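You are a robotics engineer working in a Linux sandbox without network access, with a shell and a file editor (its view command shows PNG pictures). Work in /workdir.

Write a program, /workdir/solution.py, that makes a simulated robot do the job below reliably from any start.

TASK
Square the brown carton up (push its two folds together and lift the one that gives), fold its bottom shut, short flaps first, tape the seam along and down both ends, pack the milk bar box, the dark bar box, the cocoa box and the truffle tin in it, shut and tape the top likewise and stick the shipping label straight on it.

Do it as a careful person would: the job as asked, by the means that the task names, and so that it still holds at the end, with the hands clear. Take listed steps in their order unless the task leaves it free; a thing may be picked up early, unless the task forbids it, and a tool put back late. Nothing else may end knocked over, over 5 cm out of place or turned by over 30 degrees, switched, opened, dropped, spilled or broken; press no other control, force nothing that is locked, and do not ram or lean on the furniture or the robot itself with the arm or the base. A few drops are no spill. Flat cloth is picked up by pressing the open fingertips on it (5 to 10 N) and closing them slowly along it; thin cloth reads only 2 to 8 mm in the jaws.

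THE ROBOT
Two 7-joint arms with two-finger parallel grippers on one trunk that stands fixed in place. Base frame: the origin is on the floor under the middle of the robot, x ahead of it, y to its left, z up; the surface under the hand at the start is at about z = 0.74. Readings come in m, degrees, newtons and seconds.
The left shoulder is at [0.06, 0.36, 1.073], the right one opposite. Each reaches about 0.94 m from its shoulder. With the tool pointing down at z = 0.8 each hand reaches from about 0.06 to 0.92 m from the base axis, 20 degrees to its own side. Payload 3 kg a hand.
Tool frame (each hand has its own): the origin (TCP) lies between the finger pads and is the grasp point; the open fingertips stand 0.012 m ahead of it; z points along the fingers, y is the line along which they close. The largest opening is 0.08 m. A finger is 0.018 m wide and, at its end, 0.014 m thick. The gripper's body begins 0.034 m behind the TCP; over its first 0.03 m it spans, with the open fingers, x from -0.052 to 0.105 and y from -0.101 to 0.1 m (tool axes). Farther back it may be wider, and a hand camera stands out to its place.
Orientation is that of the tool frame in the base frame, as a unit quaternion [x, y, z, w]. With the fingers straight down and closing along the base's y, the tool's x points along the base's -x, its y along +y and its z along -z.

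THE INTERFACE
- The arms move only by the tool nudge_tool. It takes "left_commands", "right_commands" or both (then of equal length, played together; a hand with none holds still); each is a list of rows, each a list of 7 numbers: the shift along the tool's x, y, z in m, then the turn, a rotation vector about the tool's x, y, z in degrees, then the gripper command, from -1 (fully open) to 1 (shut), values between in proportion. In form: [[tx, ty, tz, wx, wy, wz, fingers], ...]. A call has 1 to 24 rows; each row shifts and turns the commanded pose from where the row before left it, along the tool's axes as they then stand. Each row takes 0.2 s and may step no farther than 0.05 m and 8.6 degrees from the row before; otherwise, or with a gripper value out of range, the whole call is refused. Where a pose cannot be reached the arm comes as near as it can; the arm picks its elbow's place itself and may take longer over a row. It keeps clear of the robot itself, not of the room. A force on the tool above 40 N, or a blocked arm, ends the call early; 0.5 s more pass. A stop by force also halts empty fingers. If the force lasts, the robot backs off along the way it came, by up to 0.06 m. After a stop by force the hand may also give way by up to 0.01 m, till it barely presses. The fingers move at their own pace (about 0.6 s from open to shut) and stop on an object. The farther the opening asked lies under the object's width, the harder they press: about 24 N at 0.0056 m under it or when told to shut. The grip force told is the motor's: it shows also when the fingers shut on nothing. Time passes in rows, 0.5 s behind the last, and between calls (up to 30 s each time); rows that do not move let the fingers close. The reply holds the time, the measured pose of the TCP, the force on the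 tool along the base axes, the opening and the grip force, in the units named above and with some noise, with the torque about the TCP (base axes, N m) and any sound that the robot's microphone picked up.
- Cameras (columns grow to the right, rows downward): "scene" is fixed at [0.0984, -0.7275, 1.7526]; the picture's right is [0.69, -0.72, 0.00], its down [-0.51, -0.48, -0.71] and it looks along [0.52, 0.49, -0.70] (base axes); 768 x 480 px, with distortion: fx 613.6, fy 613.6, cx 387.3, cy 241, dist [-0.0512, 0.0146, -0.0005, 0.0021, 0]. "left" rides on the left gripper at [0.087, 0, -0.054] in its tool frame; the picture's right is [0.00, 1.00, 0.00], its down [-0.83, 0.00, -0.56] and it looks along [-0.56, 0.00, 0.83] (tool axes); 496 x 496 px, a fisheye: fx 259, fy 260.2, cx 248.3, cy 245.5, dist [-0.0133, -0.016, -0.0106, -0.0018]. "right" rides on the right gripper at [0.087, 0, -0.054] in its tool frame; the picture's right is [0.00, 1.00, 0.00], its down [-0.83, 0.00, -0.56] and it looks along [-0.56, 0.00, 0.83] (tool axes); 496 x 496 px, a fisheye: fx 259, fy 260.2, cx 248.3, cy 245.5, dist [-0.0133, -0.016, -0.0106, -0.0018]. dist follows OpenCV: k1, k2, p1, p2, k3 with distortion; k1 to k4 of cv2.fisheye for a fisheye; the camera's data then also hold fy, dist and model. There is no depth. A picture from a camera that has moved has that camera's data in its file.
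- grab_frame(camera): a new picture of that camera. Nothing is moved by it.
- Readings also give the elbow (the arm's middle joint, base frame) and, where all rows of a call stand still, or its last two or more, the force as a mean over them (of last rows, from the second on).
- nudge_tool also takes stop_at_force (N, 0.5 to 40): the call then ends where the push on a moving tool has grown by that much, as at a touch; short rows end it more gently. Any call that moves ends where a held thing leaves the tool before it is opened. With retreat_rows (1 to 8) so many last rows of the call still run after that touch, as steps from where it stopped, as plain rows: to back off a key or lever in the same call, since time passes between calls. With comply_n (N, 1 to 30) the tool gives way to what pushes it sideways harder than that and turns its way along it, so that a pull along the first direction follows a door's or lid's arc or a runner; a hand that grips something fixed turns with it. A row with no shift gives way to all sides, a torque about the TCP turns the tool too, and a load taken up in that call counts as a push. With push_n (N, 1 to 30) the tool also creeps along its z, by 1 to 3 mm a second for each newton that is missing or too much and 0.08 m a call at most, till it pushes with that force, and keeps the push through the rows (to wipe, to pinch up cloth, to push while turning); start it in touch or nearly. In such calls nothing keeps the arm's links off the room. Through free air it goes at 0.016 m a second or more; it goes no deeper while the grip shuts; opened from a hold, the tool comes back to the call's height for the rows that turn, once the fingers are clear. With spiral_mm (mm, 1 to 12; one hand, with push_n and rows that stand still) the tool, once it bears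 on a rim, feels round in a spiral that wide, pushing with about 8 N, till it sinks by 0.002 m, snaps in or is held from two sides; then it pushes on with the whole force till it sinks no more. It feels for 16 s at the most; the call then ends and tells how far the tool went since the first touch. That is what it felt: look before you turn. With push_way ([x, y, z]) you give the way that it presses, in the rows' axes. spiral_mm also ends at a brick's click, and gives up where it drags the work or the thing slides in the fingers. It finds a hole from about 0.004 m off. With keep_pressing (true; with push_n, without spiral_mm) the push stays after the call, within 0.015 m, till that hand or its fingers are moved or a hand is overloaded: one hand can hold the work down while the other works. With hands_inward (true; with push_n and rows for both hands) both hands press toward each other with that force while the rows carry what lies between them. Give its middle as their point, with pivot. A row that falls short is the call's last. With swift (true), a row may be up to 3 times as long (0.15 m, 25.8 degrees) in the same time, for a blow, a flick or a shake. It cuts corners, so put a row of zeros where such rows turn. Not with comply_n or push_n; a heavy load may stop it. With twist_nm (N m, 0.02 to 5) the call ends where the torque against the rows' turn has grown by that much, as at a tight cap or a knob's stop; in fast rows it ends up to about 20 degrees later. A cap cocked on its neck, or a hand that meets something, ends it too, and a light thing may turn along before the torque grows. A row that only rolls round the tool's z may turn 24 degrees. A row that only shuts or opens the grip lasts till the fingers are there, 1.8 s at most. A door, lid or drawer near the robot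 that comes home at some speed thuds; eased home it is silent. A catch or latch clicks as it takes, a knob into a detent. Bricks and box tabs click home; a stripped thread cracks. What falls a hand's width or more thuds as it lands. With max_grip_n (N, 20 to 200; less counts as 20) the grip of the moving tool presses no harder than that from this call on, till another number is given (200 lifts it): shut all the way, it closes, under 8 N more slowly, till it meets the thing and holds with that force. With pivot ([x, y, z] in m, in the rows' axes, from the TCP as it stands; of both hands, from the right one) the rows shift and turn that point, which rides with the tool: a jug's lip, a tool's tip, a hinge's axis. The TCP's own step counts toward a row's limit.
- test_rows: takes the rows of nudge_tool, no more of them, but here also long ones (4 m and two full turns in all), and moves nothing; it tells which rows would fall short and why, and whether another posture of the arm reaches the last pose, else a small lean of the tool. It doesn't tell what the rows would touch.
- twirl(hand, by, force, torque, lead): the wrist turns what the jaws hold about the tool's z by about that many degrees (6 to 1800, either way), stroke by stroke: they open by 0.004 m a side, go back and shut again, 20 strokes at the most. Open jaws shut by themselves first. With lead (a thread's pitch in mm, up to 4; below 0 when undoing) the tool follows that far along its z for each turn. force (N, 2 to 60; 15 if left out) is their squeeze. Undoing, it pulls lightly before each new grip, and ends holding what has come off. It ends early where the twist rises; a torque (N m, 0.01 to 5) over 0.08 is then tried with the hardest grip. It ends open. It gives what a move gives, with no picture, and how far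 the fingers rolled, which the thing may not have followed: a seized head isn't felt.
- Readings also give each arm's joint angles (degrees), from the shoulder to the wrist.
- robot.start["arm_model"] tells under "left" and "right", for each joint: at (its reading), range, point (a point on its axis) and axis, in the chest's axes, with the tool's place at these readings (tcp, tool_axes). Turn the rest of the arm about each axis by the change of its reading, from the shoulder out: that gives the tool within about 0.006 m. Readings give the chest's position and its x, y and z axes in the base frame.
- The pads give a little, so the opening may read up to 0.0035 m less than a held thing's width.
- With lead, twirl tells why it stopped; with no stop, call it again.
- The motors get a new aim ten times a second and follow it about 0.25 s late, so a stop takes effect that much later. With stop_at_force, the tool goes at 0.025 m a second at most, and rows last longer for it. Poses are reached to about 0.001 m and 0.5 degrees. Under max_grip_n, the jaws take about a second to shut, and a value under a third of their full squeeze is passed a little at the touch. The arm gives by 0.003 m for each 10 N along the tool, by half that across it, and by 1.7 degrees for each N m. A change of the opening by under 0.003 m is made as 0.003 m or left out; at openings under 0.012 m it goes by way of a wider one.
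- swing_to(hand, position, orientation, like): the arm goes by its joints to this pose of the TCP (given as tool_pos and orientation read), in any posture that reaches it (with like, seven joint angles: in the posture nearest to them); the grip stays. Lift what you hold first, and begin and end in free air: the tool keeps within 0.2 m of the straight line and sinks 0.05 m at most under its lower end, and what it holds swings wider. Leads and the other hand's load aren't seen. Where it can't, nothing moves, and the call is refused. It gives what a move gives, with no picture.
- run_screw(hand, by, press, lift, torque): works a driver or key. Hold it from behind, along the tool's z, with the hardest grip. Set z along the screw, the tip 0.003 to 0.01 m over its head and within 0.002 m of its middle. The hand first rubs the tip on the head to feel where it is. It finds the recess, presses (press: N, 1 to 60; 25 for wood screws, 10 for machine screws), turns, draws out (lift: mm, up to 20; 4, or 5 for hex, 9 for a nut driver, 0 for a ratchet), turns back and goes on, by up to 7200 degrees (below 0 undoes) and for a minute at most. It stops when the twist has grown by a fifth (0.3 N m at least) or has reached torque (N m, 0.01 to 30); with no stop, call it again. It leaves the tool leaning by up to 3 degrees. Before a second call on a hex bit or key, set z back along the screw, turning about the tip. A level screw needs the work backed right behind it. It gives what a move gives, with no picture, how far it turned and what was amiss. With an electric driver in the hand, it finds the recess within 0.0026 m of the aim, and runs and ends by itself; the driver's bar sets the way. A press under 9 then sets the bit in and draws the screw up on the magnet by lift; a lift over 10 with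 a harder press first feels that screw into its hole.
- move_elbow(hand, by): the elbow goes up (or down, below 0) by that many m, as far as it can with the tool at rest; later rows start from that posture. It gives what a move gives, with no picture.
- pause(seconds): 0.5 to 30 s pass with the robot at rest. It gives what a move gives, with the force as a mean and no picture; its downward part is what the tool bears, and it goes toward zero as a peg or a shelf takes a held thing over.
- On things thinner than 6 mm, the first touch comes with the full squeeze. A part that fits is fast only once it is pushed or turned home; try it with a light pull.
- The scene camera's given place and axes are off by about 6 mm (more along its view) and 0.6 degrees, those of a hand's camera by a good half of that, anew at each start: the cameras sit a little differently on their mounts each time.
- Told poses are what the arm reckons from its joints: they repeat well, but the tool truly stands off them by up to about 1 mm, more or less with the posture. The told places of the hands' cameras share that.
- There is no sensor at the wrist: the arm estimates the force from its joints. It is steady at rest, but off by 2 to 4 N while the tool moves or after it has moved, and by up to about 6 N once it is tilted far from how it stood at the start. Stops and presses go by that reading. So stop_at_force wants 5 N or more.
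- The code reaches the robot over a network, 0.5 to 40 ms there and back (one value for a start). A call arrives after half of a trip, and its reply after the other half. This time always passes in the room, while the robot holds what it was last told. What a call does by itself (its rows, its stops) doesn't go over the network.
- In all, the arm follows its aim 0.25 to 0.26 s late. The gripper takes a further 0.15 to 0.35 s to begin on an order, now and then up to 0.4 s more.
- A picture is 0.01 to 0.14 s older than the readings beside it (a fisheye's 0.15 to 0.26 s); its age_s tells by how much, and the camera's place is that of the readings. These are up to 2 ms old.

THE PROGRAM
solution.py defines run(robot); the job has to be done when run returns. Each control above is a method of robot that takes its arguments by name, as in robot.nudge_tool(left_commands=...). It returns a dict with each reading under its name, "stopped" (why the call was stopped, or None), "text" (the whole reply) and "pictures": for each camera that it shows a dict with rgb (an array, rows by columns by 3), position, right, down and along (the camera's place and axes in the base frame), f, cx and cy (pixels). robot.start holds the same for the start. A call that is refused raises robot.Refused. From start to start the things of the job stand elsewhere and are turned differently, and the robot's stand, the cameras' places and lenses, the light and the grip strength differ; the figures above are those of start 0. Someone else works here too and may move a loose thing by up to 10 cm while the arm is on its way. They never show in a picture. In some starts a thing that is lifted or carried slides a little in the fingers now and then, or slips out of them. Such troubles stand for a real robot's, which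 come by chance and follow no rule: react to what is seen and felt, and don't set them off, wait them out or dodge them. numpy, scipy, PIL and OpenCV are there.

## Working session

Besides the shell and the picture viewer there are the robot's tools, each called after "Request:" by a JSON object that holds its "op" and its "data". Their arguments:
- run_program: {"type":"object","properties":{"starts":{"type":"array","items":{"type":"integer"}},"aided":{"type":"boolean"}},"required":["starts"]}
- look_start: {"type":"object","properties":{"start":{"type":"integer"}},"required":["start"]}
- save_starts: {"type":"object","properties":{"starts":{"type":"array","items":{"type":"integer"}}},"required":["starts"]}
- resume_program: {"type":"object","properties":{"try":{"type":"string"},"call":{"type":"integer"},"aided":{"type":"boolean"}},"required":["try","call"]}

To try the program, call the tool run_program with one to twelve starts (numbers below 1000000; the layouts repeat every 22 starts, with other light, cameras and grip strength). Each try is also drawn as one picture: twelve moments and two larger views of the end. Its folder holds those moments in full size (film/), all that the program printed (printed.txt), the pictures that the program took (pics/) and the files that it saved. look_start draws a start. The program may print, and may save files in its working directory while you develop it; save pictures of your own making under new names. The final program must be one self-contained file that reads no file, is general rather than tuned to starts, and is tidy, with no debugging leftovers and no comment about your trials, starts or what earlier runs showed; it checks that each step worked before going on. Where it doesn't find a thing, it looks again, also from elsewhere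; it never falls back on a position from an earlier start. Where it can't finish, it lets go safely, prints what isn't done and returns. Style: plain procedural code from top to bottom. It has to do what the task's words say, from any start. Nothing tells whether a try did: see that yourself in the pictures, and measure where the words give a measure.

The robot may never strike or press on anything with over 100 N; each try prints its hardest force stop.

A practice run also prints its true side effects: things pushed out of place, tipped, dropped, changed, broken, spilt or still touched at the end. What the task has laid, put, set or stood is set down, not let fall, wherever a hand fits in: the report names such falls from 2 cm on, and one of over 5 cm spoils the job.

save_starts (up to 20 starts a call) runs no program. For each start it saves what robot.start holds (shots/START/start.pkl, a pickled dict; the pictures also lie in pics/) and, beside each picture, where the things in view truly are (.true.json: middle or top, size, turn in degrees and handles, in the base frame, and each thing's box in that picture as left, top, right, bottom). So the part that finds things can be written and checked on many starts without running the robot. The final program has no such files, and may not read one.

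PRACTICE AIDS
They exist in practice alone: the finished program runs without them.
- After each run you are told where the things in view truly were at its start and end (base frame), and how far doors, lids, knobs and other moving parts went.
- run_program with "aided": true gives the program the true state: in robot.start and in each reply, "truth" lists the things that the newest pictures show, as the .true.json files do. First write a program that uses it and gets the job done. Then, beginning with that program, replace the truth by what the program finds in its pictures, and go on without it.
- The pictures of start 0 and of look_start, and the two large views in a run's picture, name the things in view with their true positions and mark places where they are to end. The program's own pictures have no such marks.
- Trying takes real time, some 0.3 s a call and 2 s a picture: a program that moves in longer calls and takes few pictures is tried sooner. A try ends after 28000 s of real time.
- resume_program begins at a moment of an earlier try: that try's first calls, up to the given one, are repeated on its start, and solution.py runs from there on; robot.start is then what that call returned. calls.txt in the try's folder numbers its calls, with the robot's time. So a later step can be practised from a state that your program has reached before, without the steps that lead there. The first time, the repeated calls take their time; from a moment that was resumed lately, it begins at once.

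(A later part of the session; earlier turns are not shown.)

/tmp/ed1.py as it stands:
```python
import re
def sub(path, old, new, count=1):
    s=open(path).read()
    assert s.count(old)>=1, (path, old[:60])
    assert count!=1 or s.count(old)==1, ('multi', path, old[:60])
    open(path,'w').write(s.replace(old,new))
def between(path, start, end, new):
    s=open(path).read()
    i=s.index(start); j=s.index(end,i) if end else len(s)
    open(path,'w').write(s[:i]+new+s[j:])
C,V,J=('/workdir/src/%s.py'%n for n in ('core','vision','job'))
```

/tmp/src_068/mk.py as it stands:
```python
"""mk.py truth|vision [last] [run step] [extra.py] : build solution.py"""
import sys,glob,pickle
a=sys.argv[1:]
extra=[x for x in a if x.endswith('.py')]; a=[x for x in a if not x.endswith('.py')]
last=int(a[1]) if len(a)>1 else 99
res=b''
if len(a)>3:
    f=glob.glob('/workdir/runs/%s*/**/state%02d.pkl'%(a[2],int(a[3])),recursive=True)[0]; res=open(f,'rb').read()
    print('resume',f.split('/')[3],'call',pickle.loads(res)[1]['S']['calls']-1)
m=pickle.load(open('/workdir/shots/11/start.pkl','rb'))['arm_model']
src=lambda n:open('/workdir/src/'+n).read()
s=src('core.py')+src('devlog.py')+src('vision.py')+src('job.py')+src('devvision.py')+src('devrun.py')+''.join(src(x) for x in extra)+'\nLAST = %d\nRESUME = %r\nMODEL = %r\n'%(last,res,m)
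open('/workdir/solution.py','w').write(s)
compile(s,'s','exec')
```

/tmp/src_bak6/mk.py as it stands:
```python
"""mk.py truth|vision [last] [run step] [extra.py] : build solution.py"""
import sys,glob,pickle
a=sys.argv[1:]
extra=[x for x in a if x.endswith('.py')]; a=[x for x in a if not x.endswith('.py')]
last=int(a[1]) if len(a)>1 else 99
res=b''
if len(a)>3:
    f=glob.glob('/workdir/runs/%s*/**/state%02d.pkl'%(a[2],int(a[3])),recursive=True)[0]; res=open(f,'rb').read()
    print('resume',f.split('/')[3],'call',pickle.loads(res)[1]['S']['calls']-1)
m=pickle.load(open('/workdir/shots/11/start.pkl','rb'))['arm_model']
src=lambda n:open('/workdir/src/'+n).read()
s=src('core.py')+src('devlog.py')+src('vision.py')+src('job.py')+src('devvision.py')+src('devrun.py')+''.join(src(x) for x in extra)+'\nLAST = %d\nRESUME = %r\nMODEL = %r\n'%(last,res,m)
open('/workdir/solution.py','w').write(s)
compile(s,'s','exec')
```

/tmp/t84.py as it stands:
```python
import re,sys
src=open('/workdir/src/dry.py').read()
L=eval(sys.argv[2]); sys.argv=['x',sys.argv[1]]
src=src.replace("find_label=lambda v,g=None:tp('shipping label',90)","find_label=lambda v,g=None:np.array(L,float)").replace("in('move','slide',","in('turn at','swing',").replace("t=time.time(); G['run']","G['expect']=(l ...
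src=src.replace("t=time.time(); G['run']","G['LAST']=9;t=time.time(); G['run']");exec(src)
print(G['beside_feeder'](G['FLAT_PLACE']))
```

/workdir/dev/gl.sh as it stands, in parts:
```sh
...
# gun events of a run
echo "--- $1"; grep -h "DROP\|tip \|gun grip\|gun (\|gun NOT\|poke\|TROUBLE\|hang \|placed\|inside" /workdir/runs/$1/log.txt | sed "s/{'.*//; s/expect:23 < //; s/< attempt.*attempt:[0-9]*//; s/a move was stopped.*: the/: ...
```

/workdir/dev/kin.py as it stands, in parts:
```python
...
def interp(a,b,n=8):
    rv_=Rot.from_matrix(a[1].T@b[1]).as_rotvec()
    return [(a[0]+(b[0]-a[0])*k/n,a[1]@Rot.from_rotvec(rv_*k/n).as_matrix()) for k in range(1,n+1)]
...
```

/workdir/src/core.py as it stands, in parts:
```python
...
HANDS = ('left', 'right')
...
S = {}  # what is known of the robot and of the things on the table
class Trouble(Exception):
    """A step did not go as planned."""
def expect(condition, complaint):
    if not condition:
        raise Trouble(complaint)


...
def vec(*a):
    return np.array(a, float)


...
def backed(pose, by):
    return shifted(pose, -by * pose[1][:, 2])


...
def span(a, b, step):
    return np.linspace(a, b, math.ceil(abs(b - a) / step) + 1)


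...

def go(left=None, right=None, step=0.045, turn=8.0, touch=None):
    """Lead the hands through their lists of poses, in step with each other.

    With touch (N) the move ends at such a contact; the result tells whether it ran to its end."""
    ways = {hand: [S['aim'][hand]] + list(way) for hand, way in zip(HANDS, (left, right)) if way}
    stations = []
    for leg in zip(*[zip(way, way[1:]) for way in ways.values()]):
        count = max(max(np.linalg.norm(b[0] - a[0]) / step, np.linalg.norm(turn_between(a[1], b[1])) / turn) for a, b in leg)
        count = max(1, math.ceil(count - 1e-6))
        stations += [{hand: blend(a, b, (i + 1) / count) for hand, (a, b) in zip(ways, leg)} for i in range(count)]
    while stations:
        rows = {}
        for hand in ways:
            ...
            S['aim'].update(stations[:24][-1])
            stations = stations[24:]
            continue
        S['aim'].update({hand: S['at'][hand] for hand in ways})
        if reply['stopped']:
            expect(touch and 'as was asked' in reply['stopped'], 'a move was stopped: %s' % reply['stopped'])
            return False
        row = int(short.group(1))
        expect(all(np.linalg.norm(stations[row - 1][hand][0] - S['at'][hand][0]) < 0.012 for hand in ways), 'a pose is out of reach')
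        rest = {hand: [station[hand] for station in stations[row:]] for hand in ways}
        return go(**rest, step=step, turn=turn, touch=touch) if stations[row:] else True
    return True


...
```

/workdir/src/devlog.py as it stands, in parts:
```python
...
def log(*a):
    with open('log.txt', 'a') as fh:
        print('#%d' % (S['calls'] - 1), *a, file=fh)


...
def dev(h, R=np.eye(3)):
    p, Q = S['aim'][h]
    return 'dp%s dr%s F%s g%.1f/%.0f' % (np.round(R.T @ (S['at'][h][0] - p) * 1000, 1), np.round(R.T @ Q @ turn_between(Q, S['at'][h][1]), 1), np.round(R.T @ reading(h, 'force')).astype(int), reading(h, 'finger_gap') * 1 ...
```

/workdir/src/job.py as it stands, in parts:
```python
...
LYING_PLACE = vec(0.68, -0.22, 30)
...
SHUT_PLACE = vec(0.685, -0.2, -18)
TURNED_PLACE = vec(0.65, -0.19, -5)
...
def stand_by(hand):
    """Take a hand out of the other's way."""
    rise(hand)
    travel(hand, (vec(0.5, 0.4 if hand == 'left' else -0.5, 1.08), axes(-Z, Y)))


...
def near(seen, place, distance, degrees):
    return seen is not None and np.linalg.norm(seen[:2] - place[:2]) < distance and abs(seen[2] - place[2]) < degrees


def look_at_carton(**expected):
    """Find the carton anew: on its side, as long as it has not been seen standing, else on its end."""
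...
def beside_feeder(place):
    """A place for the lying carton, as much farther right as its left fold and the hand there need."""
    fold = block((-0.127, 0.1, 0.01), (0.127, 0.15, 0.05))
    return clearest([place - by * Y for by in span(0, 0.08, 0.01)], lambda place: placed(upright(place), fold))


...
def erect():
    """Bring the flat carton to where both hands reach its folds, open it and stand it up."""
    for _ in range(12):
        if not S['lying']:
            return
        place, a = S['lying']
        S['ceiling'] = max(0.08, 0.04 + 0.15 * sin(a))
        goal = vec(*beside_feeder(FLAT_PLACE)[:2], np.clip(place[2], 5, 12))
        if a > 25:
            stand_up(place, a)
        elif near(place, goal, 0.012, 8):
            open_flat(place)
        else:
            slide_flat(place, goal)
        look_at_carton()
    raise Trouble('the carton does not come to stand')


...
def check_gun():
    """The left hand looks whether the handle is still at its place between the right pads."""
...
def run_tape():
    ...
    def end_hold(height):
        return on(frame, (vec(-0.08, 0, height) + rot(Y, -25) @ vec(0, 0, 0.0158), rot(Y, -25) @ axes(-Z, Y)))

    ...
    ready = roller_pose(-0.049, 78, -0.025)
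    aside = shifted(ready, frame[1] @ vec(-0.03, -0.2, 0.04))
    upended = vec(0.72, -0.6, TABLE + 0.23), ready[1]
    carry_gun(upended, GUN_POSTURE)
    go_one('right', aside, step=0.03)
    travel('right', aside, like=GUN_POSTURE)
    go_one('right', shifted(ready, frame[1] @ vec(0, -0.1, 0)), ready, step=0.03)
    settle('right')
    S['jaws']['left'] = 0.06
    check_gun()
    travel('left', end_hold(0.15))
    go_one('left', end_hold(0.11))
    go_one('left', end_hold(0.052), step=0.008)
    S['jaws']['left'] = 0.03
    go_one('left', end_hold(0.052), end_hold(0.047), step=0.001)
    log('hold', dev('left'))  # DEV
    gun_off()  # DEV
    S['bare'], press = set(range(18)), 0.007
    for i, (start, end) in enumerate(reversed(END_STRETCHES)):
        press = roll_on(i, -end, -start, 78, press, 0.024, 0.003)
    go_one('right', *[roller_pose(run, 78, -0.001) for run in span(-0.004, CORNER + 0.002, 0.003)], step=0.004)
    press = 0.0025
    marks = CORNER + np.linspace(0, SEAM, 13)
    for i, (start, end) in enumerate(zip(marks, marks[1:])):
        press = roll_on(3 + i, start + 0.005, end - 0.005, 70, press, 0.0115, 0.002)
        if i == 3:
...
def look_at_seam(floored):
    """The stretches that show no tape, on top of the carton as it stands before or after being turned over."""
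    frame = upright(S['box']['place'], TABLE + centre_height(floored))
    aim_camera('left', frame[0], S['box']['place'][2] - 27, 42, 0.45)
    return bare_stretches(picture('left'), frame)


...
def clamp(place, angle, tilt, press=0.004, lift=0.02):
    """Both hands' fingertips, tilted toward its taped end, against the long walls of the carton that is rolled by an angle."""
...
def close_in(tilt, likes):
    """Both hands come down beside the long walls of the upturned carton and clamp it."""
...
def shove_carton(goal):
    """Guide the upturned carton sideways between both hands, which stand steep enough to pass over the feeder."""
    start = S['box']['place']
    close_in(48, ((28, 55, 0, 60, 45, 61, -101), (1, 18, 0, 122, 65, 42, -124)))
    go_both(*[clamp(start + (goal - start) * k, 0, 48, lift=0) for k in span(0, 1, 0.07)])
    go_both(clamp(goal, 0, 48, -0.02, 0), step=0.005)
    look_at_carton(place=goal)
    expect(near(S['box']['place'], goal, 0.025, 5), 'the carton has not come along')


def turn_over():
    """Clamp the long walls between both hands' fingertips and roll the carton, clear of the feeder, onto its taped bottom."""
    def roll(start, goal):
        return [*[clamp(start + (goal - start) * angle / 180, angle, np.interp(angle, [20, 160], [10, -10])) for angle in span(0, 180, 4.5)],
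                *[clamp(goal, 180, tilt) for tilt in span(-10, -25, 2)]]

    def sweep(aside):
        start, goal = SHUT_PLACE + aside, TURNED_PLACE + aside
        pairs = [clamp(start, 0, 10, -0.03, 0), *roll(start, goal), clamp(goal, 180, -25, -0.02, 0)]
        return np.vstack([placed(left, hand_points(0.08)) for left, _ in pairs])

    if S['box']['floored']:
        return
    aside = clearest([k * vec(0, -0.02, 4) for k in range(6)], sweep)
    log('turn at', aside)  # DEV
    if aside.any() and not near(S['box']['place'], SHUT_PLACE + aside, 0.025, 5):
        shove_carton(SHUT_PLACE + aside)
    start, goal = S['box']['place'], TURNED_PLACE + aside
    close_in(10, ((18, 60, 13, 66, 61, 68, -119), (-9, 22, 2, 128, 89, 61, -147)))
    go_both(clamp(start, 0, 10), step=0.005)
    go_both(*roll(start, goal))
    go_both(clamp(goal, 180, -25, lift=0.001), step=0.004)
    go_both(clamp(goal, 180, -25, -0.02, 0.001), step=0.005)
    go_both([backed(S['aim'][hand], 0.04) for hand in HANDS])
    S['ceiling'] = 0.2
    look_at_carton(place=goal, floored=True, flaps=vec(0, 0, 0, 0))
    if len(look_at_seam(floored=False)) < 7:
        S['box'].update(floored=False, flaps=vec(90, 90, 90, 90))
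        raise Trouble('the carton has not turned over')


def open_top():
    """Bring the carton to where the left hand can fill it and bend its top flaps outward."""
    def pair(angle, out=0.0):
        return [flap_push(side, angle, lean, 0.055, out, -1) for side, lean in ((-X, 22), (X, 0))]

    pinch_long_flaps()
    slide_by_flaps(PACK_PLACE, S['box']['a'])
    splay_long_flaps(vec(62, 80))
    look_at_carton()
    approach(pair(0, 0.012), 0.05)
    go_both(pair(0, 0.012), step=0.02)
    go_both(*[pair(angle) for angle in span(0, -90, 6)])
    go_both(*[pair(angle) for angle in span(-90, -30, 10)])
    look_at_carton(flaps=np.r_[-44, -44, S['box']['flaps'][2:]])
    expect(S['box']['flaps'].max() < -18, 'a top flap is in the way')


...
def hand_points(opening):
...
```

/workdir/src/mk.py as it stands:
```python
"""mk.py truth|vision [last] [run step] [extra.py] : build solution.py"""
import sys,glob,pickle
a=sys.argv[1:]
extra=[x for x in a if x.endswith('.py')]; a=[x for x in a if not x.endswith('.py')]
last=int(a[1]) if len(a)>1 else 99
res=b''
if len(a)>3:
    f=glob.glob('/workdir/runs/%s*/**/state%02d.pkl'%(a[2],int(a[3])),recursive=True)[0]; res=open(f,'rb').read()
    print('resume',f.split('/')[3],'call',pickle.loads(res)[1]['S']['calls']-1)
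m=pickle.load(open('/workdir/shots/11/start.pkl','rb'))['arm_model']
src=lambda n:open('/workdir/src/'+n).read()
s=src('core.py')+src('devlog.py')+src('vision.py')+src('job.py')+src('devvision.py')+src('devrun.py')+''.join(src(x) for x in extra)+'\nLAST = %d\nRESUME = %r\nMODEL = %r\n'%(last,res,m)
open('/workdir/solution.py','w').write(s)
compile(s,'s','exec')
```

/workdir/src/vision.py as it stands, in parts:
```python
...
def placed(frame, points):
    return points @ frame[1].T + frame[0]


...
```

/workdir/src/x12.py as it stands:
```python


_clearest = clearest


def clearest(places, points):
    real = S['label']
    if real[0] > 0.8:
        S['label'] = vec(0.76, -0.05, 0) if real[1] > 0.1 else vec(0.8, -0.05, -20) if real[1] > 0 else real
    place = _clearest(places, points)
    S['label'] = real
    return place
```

```bash
cd /workdir; awk '/=== step 6/{f=1} f' runs/103_start10/log.txt | grep -v ">> stopped\|hang\|gun off" | sed "s/{'.*//; s/expect:23 < go:188 < //; s/a move was stopped.*: the/: the/" | head -42 | cut -c1-190; grep -h "seam\|clamp" runs/103_start20/log.txt | cut -c1-150
```

```text
#202 === step 6 taping the bottom t=352
#206 gun (0.752 -0.639 -4) e(-2.8 -0.3 0.4) q0.95 lie 0
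#210 gun hover [ 2.9 -0.8 -0.2] q0.97
#212 gun grip dp[-0.2 -0.5  0.1] dr[-0.   0.  -0.2] F[-1  0  0] g21.9/36
#214 TROUBLE go_one:198 < carry_gun:1323 < run_tape:1384 < tape_seam:1446 < attempt:1972 : the held thing left the tool; the commanded pose is now the measured one
#214 dp[ 0.7 -0.1 -0.6] dr[ 0.1  0.1 -0.1] F[ 3 -1  1] g80.1/0 [19  7 22 98 -2 66 -2] dp[0. 0. 0.] dr[0. 0. 0.] F[-1  0 -1] g0.0/28 [-26  42   0  90  23  43  -9]
#215 KB=39 FB=48 FT=3 LB=88 LT=-0 LW=89 RB=87 RT=0 
#225 box (0.677 -0.219 -18) e(-2.2 0.2 0.2) q0.88 a89 [81 79 39 47] true a89 [88, 87, 39, 48]
#229 gun (0.746 -0.626 -33) e(-3.2 0.9 0.3) q0.96 lie 0
#233 gun hover [ 2.4 -2.  -0.2] q0.97
#235 gun grip dp[ 1.  -0.4  0.7] dr[-0.1 -0.1 -0.1] F[1 0 0] g21.9/36
#243 sits [-2.6 -1.7 -1. ] q0.82
#247 hold dp[-0.9 -2.5 20.5] dr[-2.8  0.3 -0.3] F[-4  2 28] g37.1/26
#285 TROUBLE go_one:198 < roll_on:1361 < run_tape:1405 < tape_seam:1446 < attempt:1972 : the force on the tool passed its limit at 40 N (the readings are from after the stop); the commanded 
#285 dp[-7.3 -4.1 22.2] dr[-2.5  0.8 -0.9] F[2 1 2] g46.2/0 [ 40  36   8  91 -27  31  48] dp[0. 0. 0.] dr[0. 0. 0.] F[-1 -4 -5] g26.5/36 [-33  11  34 117  87  57  32]
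#286 KB=38 FB=48 FT=3 LB=87 LT=-0 LW=90 RB=87 
#306 box (0.674 -0.194 -26) e(-2.2 1.3 0.1) q0.92 a90 [77 78 38 38] true a90 [86, 86, 38, 39]
#310 gun (0.753 -0.631 -33) e(-2.6 0.7 0.2) q0.96 lie 0
#314 gun hover [ 2.3 -2.4 -0.3] q0.96
#316 gun grip dp[ 1.2 -0.8  0.8] dr[-0.3 -0.3  0.1] F[0 1 0] g21.9/36
#320 swing right [ 0.691 -0.427  1.092] [-52  16  33 112  74  68  44] [-23  14   2 112  81  74  42]
#326 sits [-3.2 -1.2 -1.1] q0.82
#330 hold dp[-0.5 -0.1  6.3] dr[-0.3 -0.3  0.1] F[-1  0 11] g30.4/0
#344 side hold dp[ 0.1  0.3 10.1] dr[-0.1 -0.2  0. ] F[-4  2 19] g60.7/1
#354 LIMIT right [38, -10, -4, 166, 164, 65, -79]
#367 >> heard: snap
#367 cut 50.0 heard: snap - - - - - - 7 7 7 5 5 5 5 5 5 5 5 5 5 5 7 5 5 5
#381 gun (0.749 -0.637 -4) e(-4.0 -0.3 0.3) q0.93 lie 0
#389 box (0.674 -0.194 -26) e(-2.0 0.6 -0.0) q0.95 a90 [80 84 86 86] true a90 [90, 90, 90, 90]
#390 swing left [ 0.549 -0.029  1.159] [-11  10  53  99  -7  66  -9] [ 37   6   0  99   2  66 -15]
#393 seam [0.6 0.6 0.6 0.6 0.6 0.6 0.6 0.7 0.7 0.7 0.7 0.7 0.9 0.8 0.7]
#393 === step 7 turning the carton over t=664
#393 turn at [ 0. -0.  0.]
#395 swing right [ 0.612 -0.322  1.061] [  35    5  -50  133   93   78 -135] [ -15    3    0  133   91   74 -136]
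#397 >> left hand out of reach, approached as far as the arm can: row 4 (row 4: the arm is stretched; short by 0.021 m and 0.0 degrees)
#397 TROUBLE expect:23 < go:191 < go_both:202 < close_in:1474 < turn_over:1509 < attempt:1972 a pose is out of reach
#397 dp[0. 0. 0.] dr[0. 0. 0.] F[-2  0  0] g80.1/0 [  10   85   33   26   45   87 -107] dp[0. 0. 0.] dr[0. 0. 0.] F[-1 -3  0] g79.9/0 [ -14   25    1  128   96   74 -153]
#398 KB=90 KT=1 FB=90 FT=2 LB=90 LW=90 RB=90 
#411 box (0.674 -0.195 -26) e(-1.9 0.2 -0.2) q0.95 a90 [81 82 86 86] true a90 [90, 90, 90, 90]
#411 turn at [ 0. -0.  0.]
#414 >> left hand out of reach, approached as far as the arm can: row 4 (row 4: the arm is stretched; short by 0.04 m and 0.0 degrees)
#414 TROUBLE expect:23 < go:191 < go_both:202 < close_in:1474 < turn_over:1509 < attempt:1972 a pose is out of reach
#308 TROUBLE expect:23 < go:188 < go_one:198 < carry_gun:1323 < lay_gun:1327 < tape_seam:1447 < attempt:1972 a move was stopped: stopped in row 14 (ri
#351 seam [0.6 0.6 0.6 0.6 0.6 0.6 0.6 0.7 0.7 0.7 0.7 0.7 0.9 0.8 0.8]
#355 clamp 8.5 dp[ 2.   3.9 -0.4] dr[0.4 0.1 0.2] F[2 8 1] g80.1/0 dp[-1.4 -4.  -0.3] dr[-0.1  0.3 -0.2] F[-3 -7  2] g80.1/0
#369 clamp 8.3 dp[1.7 3.9 0.5] dr[-0.2  0.2 -0.1] F[ 1 12  4] g80.1/0 dp[-0.9 -4.2 -0.1] dr[ 0.1  0.4 -0.3] F[-1 -9  2] g80.1/0
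#387 seam [ 0. -0.  0.  0.  0. -0. -0.  0.  0. -0.  0. -0.  0.  0.  0.]
```

```bash
cd /workdir; awk '/=== step 3/{f=1} /=== step 6/{f=0} f' runs/103_start10/log.txt | cut -c1-170; echo; for d in runs/09[79]_* runs/10[13]_*; do awk '/=== step (5|15) /{f=1;next} /=== step/{f=0} f&&/ box /{l=$0} END{}; /=== step (6|16) /{print l}' $d/log.txt; done | sed 's/.*box (\([^)]*\)).*true a[0-9]* /\1 /' | awk '{print $2,$3,$6,$7}' | tr -d ',]' | sort -k3 -n | head -12; grep -h " hold dp" runs/09[479]_*/log.txt | grep -v side | sed 's/.*dp\[//; s/\].*//' | awk '{print $3}' | sort -n | tail -5 | tr '\n' ' '
```

```text
#146 === step 3 squaring it up t=234
#152 MOVED brown carton [0.641, -0.299, 0.87] -45.0 [0.667, -0.303, 0.87] -45.0
#154 MOVED brown carton [0.667, -0.304, 0.87] -45.0 [0.614, -0.281, 0.871] -45.0
#168 box (0.684 -0.200 -18) e(-1.8 0.7 -0.0) q0.80 a90 [  2   1 -28 -30] true a89 [0, 0, -29, -29]
#168 === step 4 folding the short bottom flaps t=282
#172 >> left hand out of reach, approached as far as the arm can: row 12 (row 12: the arm would meet the other arm; short by 0.004 m and 0.0 degrees)
#178 swing right [ 0.538 -0.347  1.159] [-108   40  122  125  -31   74  -17] [  0 -18   0 126   6  66 -47]
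#183 box (0.683 -0.201 -18) e(-2.0 0.3 -0.0) q0.85 a90 [ 64  65 -29 -29] true a89 [65, 69, -29, -30]
#183 === step 5 folding the long bottom flaps t=315
#187 MOVED brown carton [0.659, -0.273, 0.866] -18.0 [0.653, -0.291, 0.865] -18.0
#202 box (0.677 -0.219 -18) e(-2.3 0.0 0.2) q0.88 a89 [81 79 39 47] true a89 [88, 87, 39, 48]

-0.219 -18 39 48
-0.211 -18 45 47
-0.211 -18 45 48
-0.211 -19 45 47
-0.201 -18 48 47
-0.204 -18 48 46
-0.206 -18 48 46
-0.214 -17 48 48
-0.196 -18 49 47
-0.197 -19 49 46
-0.198 -18 49 47
-0.198 -19 49 46
6.8 7. 7. 7.1 7.3 
```

```bash
cd /workdir; cat > /tmp/e.py <<'EOF'
exec(open('/tmp/ed1.py').read())
sub(J, """    S['jaws']['left'] = 0.06
    check_gun()
""", """    S['jaws']['left'] = 0.08
    check_gun()
""")
sub(J, """    log('hold', dev('left'))  # DEV
""", """    log('hold', dev('left'))  # DEV
    expect(S['at']['left'][0][2] < end_hold(0.061)[0][2], 'the flaps do not go down')
""")
sub(J, """    if aside.any() and not near(S['box']['place'], SHUT_PLACE + aside, 0.025, 5):
        shove_carton(SHUT_PLACE + aside)
""", """    start = vec(S['box']['place'][0], *(SHUT_PLACE + aside)[1:])
    if not near(S['box']['place'], start, 0.012, 4):
        shove_carton(start)
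""")
sub(J, "expect(near(S['box']['place'], goal, 0.025, 5), 'the carton has not come along')\n\n\ndef turn_over", "expect(near(S['box']['place'], goal, 0.03, 4), 'the carton has not come along')\n\n\ndef turn_over")
sub(J, "span(0, 0.08, 0.01)], lambda place", "span(0, 0.05, 0.01)], lambda place")
sub(J, "        if a > 25:\n", "        if a > 25 and near(place, beside_feeder(LYING_PLACE), 0.04, 12):\n")
EOF
python3 /tmp/e.py; cat >> src/x12.py <<'EOF'


_go_both2 = go_both


def go_both(*pairs, **options):
    if S.get('phase') == 2 and len(pairs) > 40 and 0 < S['label'][1] < 0.1 and S['label'][0] > 0.8 and not S.get('broke'):
        S['broke'] = True
        _go_both2(*pairs[:-2], **options)
        raise Trouble('broken off on purpose')
    return _go_both2(*pairs, **options)
EOF
python3 src/mk.py vision 9 x12.py;  for L in "(0.76,-0.05,0)" "(0.79,-0.02,0)"; do echo "== $L"; python3 /tmp/t84.py 4 "$L" 2>&1 | cut -c1-170 | grep -v swing| head -8; done
```

```text
== (0.76,-0.05,0)
awkward []
   !! short left 0.006 ['open_flat:940', 'erect:997'] [ 0.641 -0.209  0.908] [42, 70, 8, 32, -8, 79, -34]
   !! short left 0.009 ['open_flat:941', 'erect:997'] [ 0.641 -0.211  0.914] [44, 69, 2, 32, -1, 79, -35]
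LIMIT right [-5, -14, 29, 170, 145, 73, -66]
turn at [ 0.  -0.1 20. ]
The carton is packed, taped and labelled.
cpu 1.9
[ 0.65 -0.26  5.  ]
== (0.79,-0.02,0)
awkward []
   !! short left 0.006 ['open_flat:940', 'erect:997'] [ 0.641 -0.209  0.908] [42, 70, 8, 32, -8, 79, -34]
   !! short left 0.009 ['open_flat:941', 'erect:997'] [ 0.641 -0.211  0.914] [44, 69, 2, 32, -1, 79, -35]
LIMIT right [-5, -14, 29, 170, 145, 73, -66]
turn at [ 0.   -0.08 16.  ]
The carton is packed, taped and labelled.
cpu 1.9
[ 0.65 -0.26  5.  ]
```

```bash
cd /workdir; sed -i 's/span(0, 0.05, 0.01)\], lambda place/span(0, 0.04, 0.01)], lambda place/' src/job.py; python3 src/mk.py vision 9 x12.py
```

```text
(no output)
```

Request:
{"op": "run_program", "data": {"starts": [4,7], "aided": true}}

```text
start 4: the program crashed; ended at 1280 s after 1346 calls; force stops 0; side effects: none; picture: runs/104_start4/film.png
truly, at the start (base frame, m): brown carton middle [0.692, -0.07, 0.742], turned -80.0 degrees; milk bar box middle [0.613, 0.117, 0.758], turned 86.0 degrees; brown carton inside top [0.648, -0.077, 0.818], turned -80.0 degrees; dark bar box middle [0.792, 0.14, 0.758], turned -97.0 degrees; cocoa box middle [0.827, 0.309, 0.758], turned -117.0 degrees; truffle tin middle [0.641, 0.265, 0.758], turned -91.0 degrees; shipping label middle [0.927, 0.165, 0.815], turned -89.0 degrees; brown carton back bottom flap middle [0.63, -0.233, 0.751], turned to 0.0 degrees (shut 90.0, open 0.0); brown carton back wall middle [0.718, -0.217, 0.751], turned to 178.0 degrees (shut 90.0, open 0.0); brown carton right bottom flap middle [0.64, -0.266, 0.744], turned to -0.0 degrees (shut 90.0, open 0.0); brown carton right wall middle [0.724, -0.252, 0.744], turned to 2.0 degrees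 (shut 90.0, open 0.0); brown carton back top flap middle [0.805, -0.202, 0.751], turned to 0.0 degrees (shut 90.0, open 0.0); brown carton front bottom flap middle [0.604, -0.085, 0.742], turned to 0.0 degrees (shut 90.0, open 0.0); brown carton right top flap middle [0.807, -0.237, 0.744], turned to -0.0 degrees (shut 90.0, open 0.0); brown carton left bottom flap middle [0.602, -0.05, 0.748], turned to 0.0 degrees (shut 90.0, open 0.0); brown carton left wall middle [0.686, -0.035, 0.748], turned to 2.0 degrees (shut 90.0, open 0.0)
truly, at the end (base frame, m): brown carton middle [0.675, -0.363, 0.792], turned -165.0 degrees; milk bar box middle [0.613, 0.117, 0.758], turned 86.0 degrees; brown carton inside top [0.655, -0.288, 0.748], turned -165.0 degrees; dark bar box middle [0.792, 0.14, 0.758], turned -97.0 degrees; cocoa box middle [0.836, 0.321, 0.758], turned -148.0 degrees; truffle tin middle [0.641, 0.265, 0.758], turned -91.0 degrees; shipping label middle [0.927, 0.165, 0.815], turned -89.0 degrees; brown carton left top flap middle [0.76, -0.26, 0.877], turned to -0.3 degrees (shut 90.0, open 0.0); brown carton front top flap middle [0.675, -0.362, 0.881], turned to 0.5 degrees (shut 90.0, open 0.0); brown carton back top flap middle [0.629, -0.216, 0.881], turned to 0.5 degrees (shut 90.0, open 0.0); brown carton left wall middle [0.76, -0.26, 0.792], turned to 87.4 degrees (shut 90.0, open 0.0); brown carton right top flap middle [0.545, -0.318, 0.877], turned to 0.8 degrees (shut 90.0, open 0.0); brown carton left bottom flap middle [0.724, -0.272, 0.746], turned to 89.9 degrees (shut 90.0, open 0.0); brown carton back wall middle [0.629, -0.216, 0.792], turned to 92.6 degrees (shut 90.0, open 0.0); brown carton front bottom flap middle [0.665,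 -0.326, 0.742], turned to 90.2 degrees (shut 90.0, open 0.0); brown carton right wall middle [0.544, -0.318, 0.792], turned to 87.4 degrees (shut 90.0, open 0.0)
truly, parts that move: brown carton back bottom flap turns from 90 (shut) to 0 (open) degrees: 0 at the start, -61.9 to 90.3 on the way, 90.1 at the end; brown carton back wall turns from 90 (shut) to 0 (open) degrees: 178 at the start, 45.9 to 178 on the way, 92.6 at the end; brown carton right bottom flap turns from 90 (shut) to 0 (open) degrees: -0 at the start, -0 to 130 on the way, 89.9 at the end; brown carton right wall turns from 90 (shut) to 0 (open) degrees: 2 at the start, 2 to 134.1 on the way, 87.4 at the end; brown carton back top flap turns from 90 (shut) to 0 (open) degrees: 0 at the start, -0.1 to 3.7 on the way, 0.5 at the end; brown carton front bottom flap turns from 90 (shut) to 0 (open) degrees: 0 at the start, -61.8 to 90.3 on the way, 90.2 at the end; brown carton right top flap turns from 90 (shut) to 0 (open) degrees: -0 at the start, -0 to 1.4 on the way, 0.8 at the end; brown carton left bottom flap turns from 90 (shut) to 0 (open) degrees: 0 at the start, 0 to 121.8 on the way, 89.9 at the end
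], 0.04)
    ~~~~~~~~^^^^^^^^^^^^^^^^^^^^^^^^^^^^^^^^^^^^^^^^^^^^^
  File "solution.py", line 868, in approach
    travel(hand, at_height(pose, max(top, pose[0][2])))
    ~~~~~~^^^^^^^^^^^^^^^^^^^^^^^^^^^^^^^^^^^^^^^^^^^^^
  File "solution.py", line 230, in travel
    go_one(hand, *way)
    ~~~~~~^^^^^^^^^^^^
  File "solution.py", line 198, in go_one
    return go(**{hand: way}, **options)
  File "solution.py", line 193, in go
    return go(**rest, step=step, turn=turn, touch=touch) if stations[row:] else True
           ~~^^^^^^^^^^^^^^^^^^^^^^^^^^^^^^^^^^^^^^^^^^^
  File "solution.py", line 193, in go
    return go(**rest, step=step, turn=turn, touch=touch) if stations[row:] else True
           ~~^^^^^^^^^^^^^^^^^^^^^^^^^^^^^^^^^^^^^^^^^^^
  File "solution.py", line 193, in go
    return go(**rest, step=step, turn=turn, touch=touch) if stations[row:] else True
           ~~^^^^^^^^^^^^^^^^^^^^^^^^^^^^^^^^^^^^^^^^^^^
  [Previous line repeated 978 more times]
  File "solution.py", line 180, in go
    reply = call('nudge_tool', **rows, **({'stop_at_force': touch} if touch else {}))
  File "solution.py", line 143, in call
    reply = getattr(S['robot'], name)(**arguments)
    ~~~~~~~~~^^^^^^^^^^^^^^^^^^^^^^^^^^^^^^^^^^^^^^^^^^^^^^^^^^^^^^^^^^^^^^^^^^^^^^^^^^^^^^^^^^^^
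    for chunk in iterable:
                 ^^^^^^^^
    yield from _iterencode_dict(o, _current_indent_level)
    yield from chunks
    yield from chunks
    yield from chunks
    yield buf + _floatstr(value)
                ~~~~~~~~~^^^^^^^
RecursionError: maximum recursion depth exceeded

start 7: the program ran to its end; ended at 737 s after 448 calls; force stops 0; side effects: none; picture: runs/104_start7/film.png
truly, at the start (base frame, m): brown carton middle [0.66, -0.052, 0.742], turned -94.0 degrees; milk bar box middle [0.664, 0.132, 0.758], turned 174.0 degrees; brown carton inside top [0.616, -0.049, 0.818], turned -94.0 degrees; dark bar box middle [0.644, 0.29, 0.758], turned 138.0 degrees; cocoa box middle [0.781, 0.165, 0.758], turned -86.0 degrees; truffle tin middle [0.908, 0.221, 0.758], turned 83.0 degrees; shipping label middle [0.891, 0.073, 0.815], turned -84.0 degrees; brown carton back wall middle [0.649, -0.202, 0.751], turned to 178.0 degrees (shut 90.0, open 0.0); brown carton back bottom flap middle [0.561, -0.196, 0.751], turned to 0.0 degrees (shut 90.0, open 0.0); brown carton back top flap middle [0.738, -0.208, 0.751], turned to 0.0 degrees (shut 90.0, open 0.0); brown carton left wall middle [0.663, -0.017, 0.748], turned to 2.0 degrees (shut 90.0, open 0.0); brown carton front bottom flap middle [0.572, -0.046, 0.742], turned to 0.0 degrees (shut 90.0, open 0.0); brown carton front top flap middle [0.749, -0.059, 0.742], turned to 0.0 degrees (shut 90.0, open 0.0); brown carton left bottom flap middle [0.578, -0.011, 0.748], turned to 0.0 degrees (shut 90.0, open 0.0); brown carton left top flap middle [0.747, -0.023, 0.748], turned to 0.0 degrees (shut 90.0, open 0.0); label feeder middle [0.917, 0.076, 0.777], turned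 -84.0 degrees
truly, at the end (base frame, m): brown carton middle [0.597, -0.232, 0.792], turned 143.0 degrees; milk bar box middle [0.664, 0.132, 0.758], turned 174.0 degrees; brown carton inside top [0.643, -0.17, 0.748], turned 143.0 degrees; dark bar box middle [0.644, 0.29, 0.758], turned 138.0 degrees; cocoa box middle [0.781, 0.165, 0.758], turned -86.0 degrees; truffle tin middle [0.858, 0.249, 0.758], turned 83.0 degrees; shipping label middle [0.891, 0.073, 0.815], turned -84.0 degrees; brown carton right top flap middle [0.529, -0.086, 0.867], turned to -44.1 degrees (shut 90.0, open 0.0); brown carton front top flap middle [0.583, -0.251, 0.873], turned to -39.4 degrees (shut 90.0, open 0.0); brown carton back top flap middle [0.696, -0.09, 0.876], turned to -29.3 degrees (shut 90.0, open 0.0); brown carton right wall middle [0.551, -0.101, 0.792], turned to 87.4 degrees (shut 90.0, open 0.0); brown carton left top flap middle [0.752, -0.25, 0.867], turned to -44.0 degrees (shut 90.0, open 0.0); brown carton back wall middle [0.684, -0.105, 0.792], turned to 92.6 degrees (shut 90.0, open 0.0); brown carton right bottom flap middle [0.583, -0.123, 0.746], turned to 89.8 degrees (shut 90.0, open 0.0); brown carton front bottom flap middle [0.62, -0.201, 0.742], turned to 90.1 degrees (shut 90.0, open 0.0); brown carton left wall middle [0.73, -0.235, 0.792], turned to 87.4 degrees (shut 90.0, open 0.0)
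truly, parts that move: brown carton back wall turns from 90 (shut) to 0 (open) degrees: 178 at the start, 45.2 to 178 on the way, 92.6 at the end; brown carton back bottom flap turns from 90 (shut) to 0 (open) degrees: 0 at the start, -62.1 to 90.3 on the way, 90.1 at the end; brown carton back top flap turns from 90 (shut) to 0 (open) degrees: 0 at the start, -61.7 to 4.6 on the way, -29.3 at the end; brown carton left wall turns from 90 (shut) to 0 (open) degrees: 2 at the start, 2 to 134.8 on the way, 87.4 at the end; brown carton front bottom flap turns from 90 (shut) to 0 (open) degrees: 0 at the start, -61.9 to 90.3 on the way, 90.1 at the end; brown carton front top flap turns from 90 (shut) to 0 (open) degrees: 0 at the start, -79.9 to 3.4 on the way, -39.4 at the end; brown carton left bottom flap turns from 90 (shut) to 0 (open) degrees: 0 at the start, 0 to 123.7 on the way, 89.8 at the end; brown carton left top flap turns from 90 (shut) to 0 (open) degrees: 0 at the start, -88.8 to 0.2 on the way, -44 at the end
erect: broken off on purpose
tape_seam: a move was stopped: stopped in row 18 (right hand): the held thing left the tool; the commanded pose is now the measured one
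open_top: swing_to was refused: it found no way there; nothing moved
open_top: a pose is out of reach
The carton is packed, taped and labelled.
```

```bash
cd /workdir; for r in 104_start4 104_start7; do echo $r; awk '/=== step 7/{f=1} f' runs/$r/log.txt | grep -v "MOVED\|seam\|KB=" | sed "s/{'.*//; s/expect:23 < go:1[0-9]* < //" | head -22 | cut -c1-200; done; grep -h " hold dp" runs/104_*/log.txt | grep -v side
```

```text
104_start4
#296 === step 7 turning the carton over t=479
#296 turn at [ 0.  -0.1 20. ]
#300 clamp 8.4 dp[1.9 4.5 0.5] dr[0.  0.2 0. ] F[4 8 0] g80.0/0 dp[-1.4 -3.2  1.6] dr[-0.1  0.1 -0. ] F[ 0 -9 -2] g79.6/0
#310 box (0.655 -0.299 2) e(-0.4 0.8 -0.2) q0.93 a87 [92 83 88 85] true a87 [90, 90, 90, 90]
#314 clamp 8.6 dp[-0.   3.3  1. ] dr[-0.1  0.3 -0.1] F[ 1 11  0] g80.0/1 dp[ 1.5 -5.2  1.3] dr[ 0.  -0.1 -0.3] F[  6 -15  -2] g79.6/0
#329 box (0.652 -0.289 15) e(0.4 0.8 -0.1) q0.90 a92 [2 3 2 3] true a87 [1, 0, 0, 0]
#330 >> left hand out of reach, approached as far as the arm can: row 5 (row 5: the arm would meet the other arm; short by 0.014 m and 3.0 degrees)
#330 dp[0. 0. 0.] dr[0. 0. 0.] F[1 0 0] g80.0/0 [ 38  28  27  70 -18  78  49] dp[ 0.3 -0.2  0.3] dr[ 0.   0.  -0.3] F[ 0  2 -1] g79.6/0 [ 15 -23 -25 137  -3  58 -51]
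#340 box (0.652 -0.289 15) e(0.1 0.7 -0.1) q0.89 a92 [2 3 2 3] true a87 [1, 0, 0, 0]
#340 === step 8 opening its top t=554
#342 >> left hand out of reach, approached as far as the arm can: row 6 (row 6: the arm would meet the other arm; short by 0.019 m and 7.0 degrees)
#342 TROUBLE go_one:198 < travel:230 < approach:868 < pinch_long_flaps:1010 < open_top:1529 < attempt:1974 a pose is out of reach
#342 dp[0. 0. 0.] dr[0. 0. 0.] F[0 0 0] g39.8/0 [ 36  30  19  83 -19  62  48] dp[-0.1 -0.4  0. ] dr[0.  0.1 0.1] F[ 0  2 -1] g40.6/0 [ 11  54 -15  46   4 100 -14]
#352 box (0.652 -0.288 15) e(0.3 1.0 -0.2) q0.89 a92 [3 3 2 3] true a87 [1, 0, 0, 0]
#354 >> left hand out of reach, approached as far as the arm can: row 6 (row 6: the arm would meet the other arm; short by 0.018 m and 7.0 degrees)
#354 TROUBLE go_one:198 < travel:230 < approach:868 < pinch_long_flaps:1010 < open_top:1529 < attempt:1974 a pose is out of reach
#354 dp[0. 0. 0.] dr[0. 0. 0.] F[1 1 0] g39.8/0 [ 38  30  17  82 -19  63  48] dp[ 0.  -0.4  0.2] dr[0. 0. 0.] F[-1  2  0] g40.2/0 [  8  54  -9  46   0 100 -12]
#364 box (0.652 -0.288 15) e(0.3 1.1 -0.4) q0.94 a93 [1 1 2 4] true a87 [1, 0, 0, 0]
#366 >> left hand out of reach, approached as far as the arm can: row 7 (row 7: the arm would meet the other arm; short by 0.007 m and 3.0 degrees)
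#367 >> left hand out of reach, approached as far as the arm can: row 1 (row 1: the arm would meet the other arm; short by 0.011 m and 5.0 degrees)
#368 >> left hand out of reach, approached as far as the arm can: row 1 (row 1: the arm would meet the other arm; short by 0.011 m and 5.0 degrees)
#369 >> left hand out of reach, approached as far as the arm can: row 1 (row 1: the arm would meet the other arm; short by 0.011 m and 5.0 degrees)
104_start7
#352 === step 7 turning the carton over t=572
#352 turn at [ 0.   -0.08 16.  ]
#356 clamp 7.2 dp[ 1.9  3.4 -0.9] dr[ 0.2 -0.2  0.2] F[ 3 10  0] g80.1/0 dp[-0.7 -3.3  0.2] dr[ 0.3 -0.1  0. ] F[-2 -7 -1] g80.1/0
#366 box (0.661 -0.279 -2) e(-1.0 0.3 0.2) q0.96 a87 [91 81 87 85] true a87 [90, 90, 90, 90]
#370 clamp 7.3 dp[0.1 4.  1.2] dr[ 0.1  0.1 -0.1] F[ 2 11  0] g80.1/0 dp[ 0.8 -3.4  0.6] dr[ 0.1 -0.2 -0.1] F[-2 -9 -1] g80.1/0
#385 box (0.646 -0.270 11) e(-0.2 -0.3 0.1) q0.93 a93 [2 0 1 2] true a87 [0, 0, 0, 1]
#386 >> left hand out of reach, approached as far as the arm can: row 4 (row 4: the arm would meet the other arm; short by 0.004 m and 1.0 degrees)
#388 === step 8 opening its top t=642
#389 swing right [ 0.755 -0.324  0.98 ] [ 156  -70 -107   47  -60  113   11] [ 4 50 -1 51 -3 98 -6]
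#389 TROUBLE call:145 < travel:233 < approach:868 < pinch_long_flaps:1010 < open_top:1529 < attempt:1974 swing_to was refused: it found no way there; nothing moved
#389 dp[-0.7  0.  -0.3] dr[ 0.   0.1 -0.2] F[2 1 1] g80.1/0 [ 35  22  27  79 -15  75  46] dp[-1.1 -0.6  1.3] dr[ 0.4  0.3 -0.4] F[ 2 -1 -1] g39.9/0 [ 156  -70 -107   47  -60  113   11]
#395 swing right [ 0.499 -0.417  1.099] [ 74 -69 -62 134 -54  86  -9] [-10 -22   0 138   7  58 -58]
#400 box (0.646 -0.270 11) e(-0.2 -0.3 0.1) q0.93 a93 [2 0 1 2] true a87 [0, 0, 0, 1]
#403 >> left hand out of reach, approached as far as the arm can: row 1 (row 1: the arm would meet the other arm; short by 0.028 m and 1.0 degrees)
#403 TROUBLE go_both:202 < go_both:2121 < pinch_long_flaps:1011 < open_top:1529 < attempt:1974 a pose is out of reach
#403 dp[0. 0. 0.] dr[0. 0. 0.] F[3 1 0] g39.9/0 [ 47  36   8  82 -31  56  80] dp[0. 0. 0.] dr[0. 0. 0.] F[ 2  0 -1] g39.9/0 [ 3 51  2 55 -5 95 -5]
#404 KT=0 FB=90 FT=1 LB=90 LT=-0 LW=87 RB=90 RT=0 
#415 box (0.646 -0.270 11) e(-0.1 -0.3 0.1) q0.93 a92 [2 0 1 2] true a87 [0, 0, 0, 1]
#428 swing left [ 0.493 -0.016  1.099] [-26  -2  66 117   3  55  -6] [ 40   0   0 117   0  55  -4]
#434 box (0.640 -0.164 -35) e(0.0 -0.2 0.4) q0.91 a93 [  1   1 -29 -40] true a87 [0, 0, -29, -40]
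#447 box (0.641 -0.168 -37) e(0.6 0.1 0.1) q0.92 a93 [-45 -42 -29 -40] true a87 [-44, -44, -29, -39]
#447 === step 9 packing the milk bar box t=737
#210 hold dp[ 0.1 -0.8  6.1] dr[-0.6 -0.2  0.2] F[ 0  1 13] g30.0/0
#267 hold dp[-0.  -0.5  6.4] dr[-0.1 -0.2 -0.1] F[-1  2 12] g30.4/1
```

```bash
cd /workdir; python3 - <<'EOF'
import glob,re,collections
C=collections.Counter()
for f in glob.glob('/workdir/runs/09[479]_*/log.txt')+glob.glob('/workdir/runs/10[13]_*/log.txt'):
    ns=[int(l.split()[0][1:]) for l in open(f) if '>>' in l and 'out of reach' in l]
    run=0;last=-9
    for n in ns+[9999]:
        if n==last+1: run+=1
        else:
            if run: C[run]+=1
            run=1
        last=n
print(C)
EOF
cat > /tmp/e.py <<'EOF'
exec(open('/tmp/ed1.py').read())
sub(C, "def go(left=None, right=None, step=0.045, turn=8.0, touch=None):", "def go(left=None, right=None, step=0.045, turn=8.0, touch=None, misses=12):")
sub(C, """    With touch (N) the move ends at such a contact; the result tells whether it ran to its end.\"\"\"""",
"""    With touch (N) the move ends at such a contact; the result tells whether it ran to its end.
    It goes on past so many poses that the arms miss by a little.\"\"\"""")
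sub(C, """        expect(all(np.linalg.norm(stations[row - 1][hand][0] - S['at'][hand][0]) < 0.012 for hand in ways), 'a pose is out of reach')
""", """        off = max(np.linalg.norm(stations[row - 1][hand][0] - S['at'][hand][0]) for hand in ways)
        expect(misses and off < 0.012, 'a pose is out of reach')
""")
sub(C, "return go(**rest, step=step, turn=turn, touch=touch) if", "return go(**rest, step=step, turn=turn, touch=touch, misses=misses - 1) if")
between(J, "def turn_over():", "def open_top():", '''def turn_over():
    """Clamp the long walls between both hands' fingertips and roll the carton, clear of the feeder, onto its taped bottom."""
    def roll(start, aside):
        \"\"\"The hands' way through the air, and the place where they are to set the carton down.\"\"\"
        turned, goal = TURNED_PLACE + aside, TURNED_PLACE + aside * vec(1, 1, -0.5)
        way = [clamp(start + (turned - start) * angle / 180, angle, np.interp(angle, [20, 160], [10, -10])) for angle in span(0, 180, 4.5)]
        way += [clamp(turned, 180, tilt) for tilt in span(-10, -25, 2)]
        return way + [clamp(turned + (goal - turned) * k, 180, -25) for k in span(0, 1, 0.2)], goal

    def sweep(aside):
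        way, goal = roll(SHUT_PLACE + aside, aside)
        way += [clamp(SHUT_PLACE + aside, 0, 10, -0.03, 0), clamp(goal, 180, -25, -0.02, 0)]
        return np.vstack([placed(left, hand_points(0.08)) for left, _ in way])

    if S['box']['floored']:
        return
    aside = clearest([k * vec(0, -0.02, 4) for k in range(6)], sweep)
    log('turn at', aside)  # DEV
    start = vec(S['box']['place'][0], *(SHUT_PLACE + aside)[1:])
    if not near(S['box']['place'], start, 0.012, 4):
        shove_carton(start)
    way, goal = roll(S['box']['place'], aside)
    close_in(10, ((18, 60, 13, 66, 61, 68, -119), (-9, 22, 2, 128, 89, 61, -147)))
    go_both(way[0], step=0.005)
    go_both(*way)
    go_both(clamp(goal, 180, -25, lift=0.001), step=0.004)
    go_both(clamp(goal, 180, -25, -0.02, 0.001), step=0.005)
    go_both([backed(S['aim'][hand], 0.04) for hand in HANDS])
    S['ceiling'] = 0.2
    look_at_carton(place=goal, floored=True, flaps=vec(0, 0, 0, 0))
    if len(look_at_seam(floored=False)) < 7:
        S['box'].update(floored=False, flaps=vec(90, 90, 90, 90))
        raise Trouble('the carton has not turned over')
    stand_by('left')


''')
EOF
python3 /tmp/e.py; sed -i 's/^def go_both(\*pairs, \*\*options):$/def go_both3(*pairs, **options):/' src/x12.py; python3 src/mk.py vision 9 x12.py; for L in "(0.76,-0.05,0)" "(0.77,0.013,3)" "(0.8,-0.05,-20)" "(0.8,0.02,20)"; do echo "== $L"; python3 src/mk.py vision; python3 /tmp/t84.py 4 "$L" 2>&1 | cut -c1-170 | grep "turn at\|short\|TROU"; done;  python3 src/mk.py vision 9 x12.py
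```

```text
Counter({1: 14, 3: 1, 2: 1})
== (0.76,-0.05,0)
   !! short left 0.006 ['open_flat:942', 'erect:999'] [ 0.642 -0.207  0.916] [41, 69, 9, 32, -8, 79, -34]
turn at [ 0.   -0.08 16.  ]
== (0.77,0.013,3)
turn at [ 0.  -0.1 20. ]
== (0.8,-0.05,-20)
   !! short left 0.006 ['open_flat:942', 'erect:999'] [ 0.642 -0.207  0.916] [41, 69, 9, 32, -8, 79, -34]
turn at [ 0.  -0.1 20. ]
== (0.8,0.02,20)
turn at [ 0.  -0.1 20. ]
```

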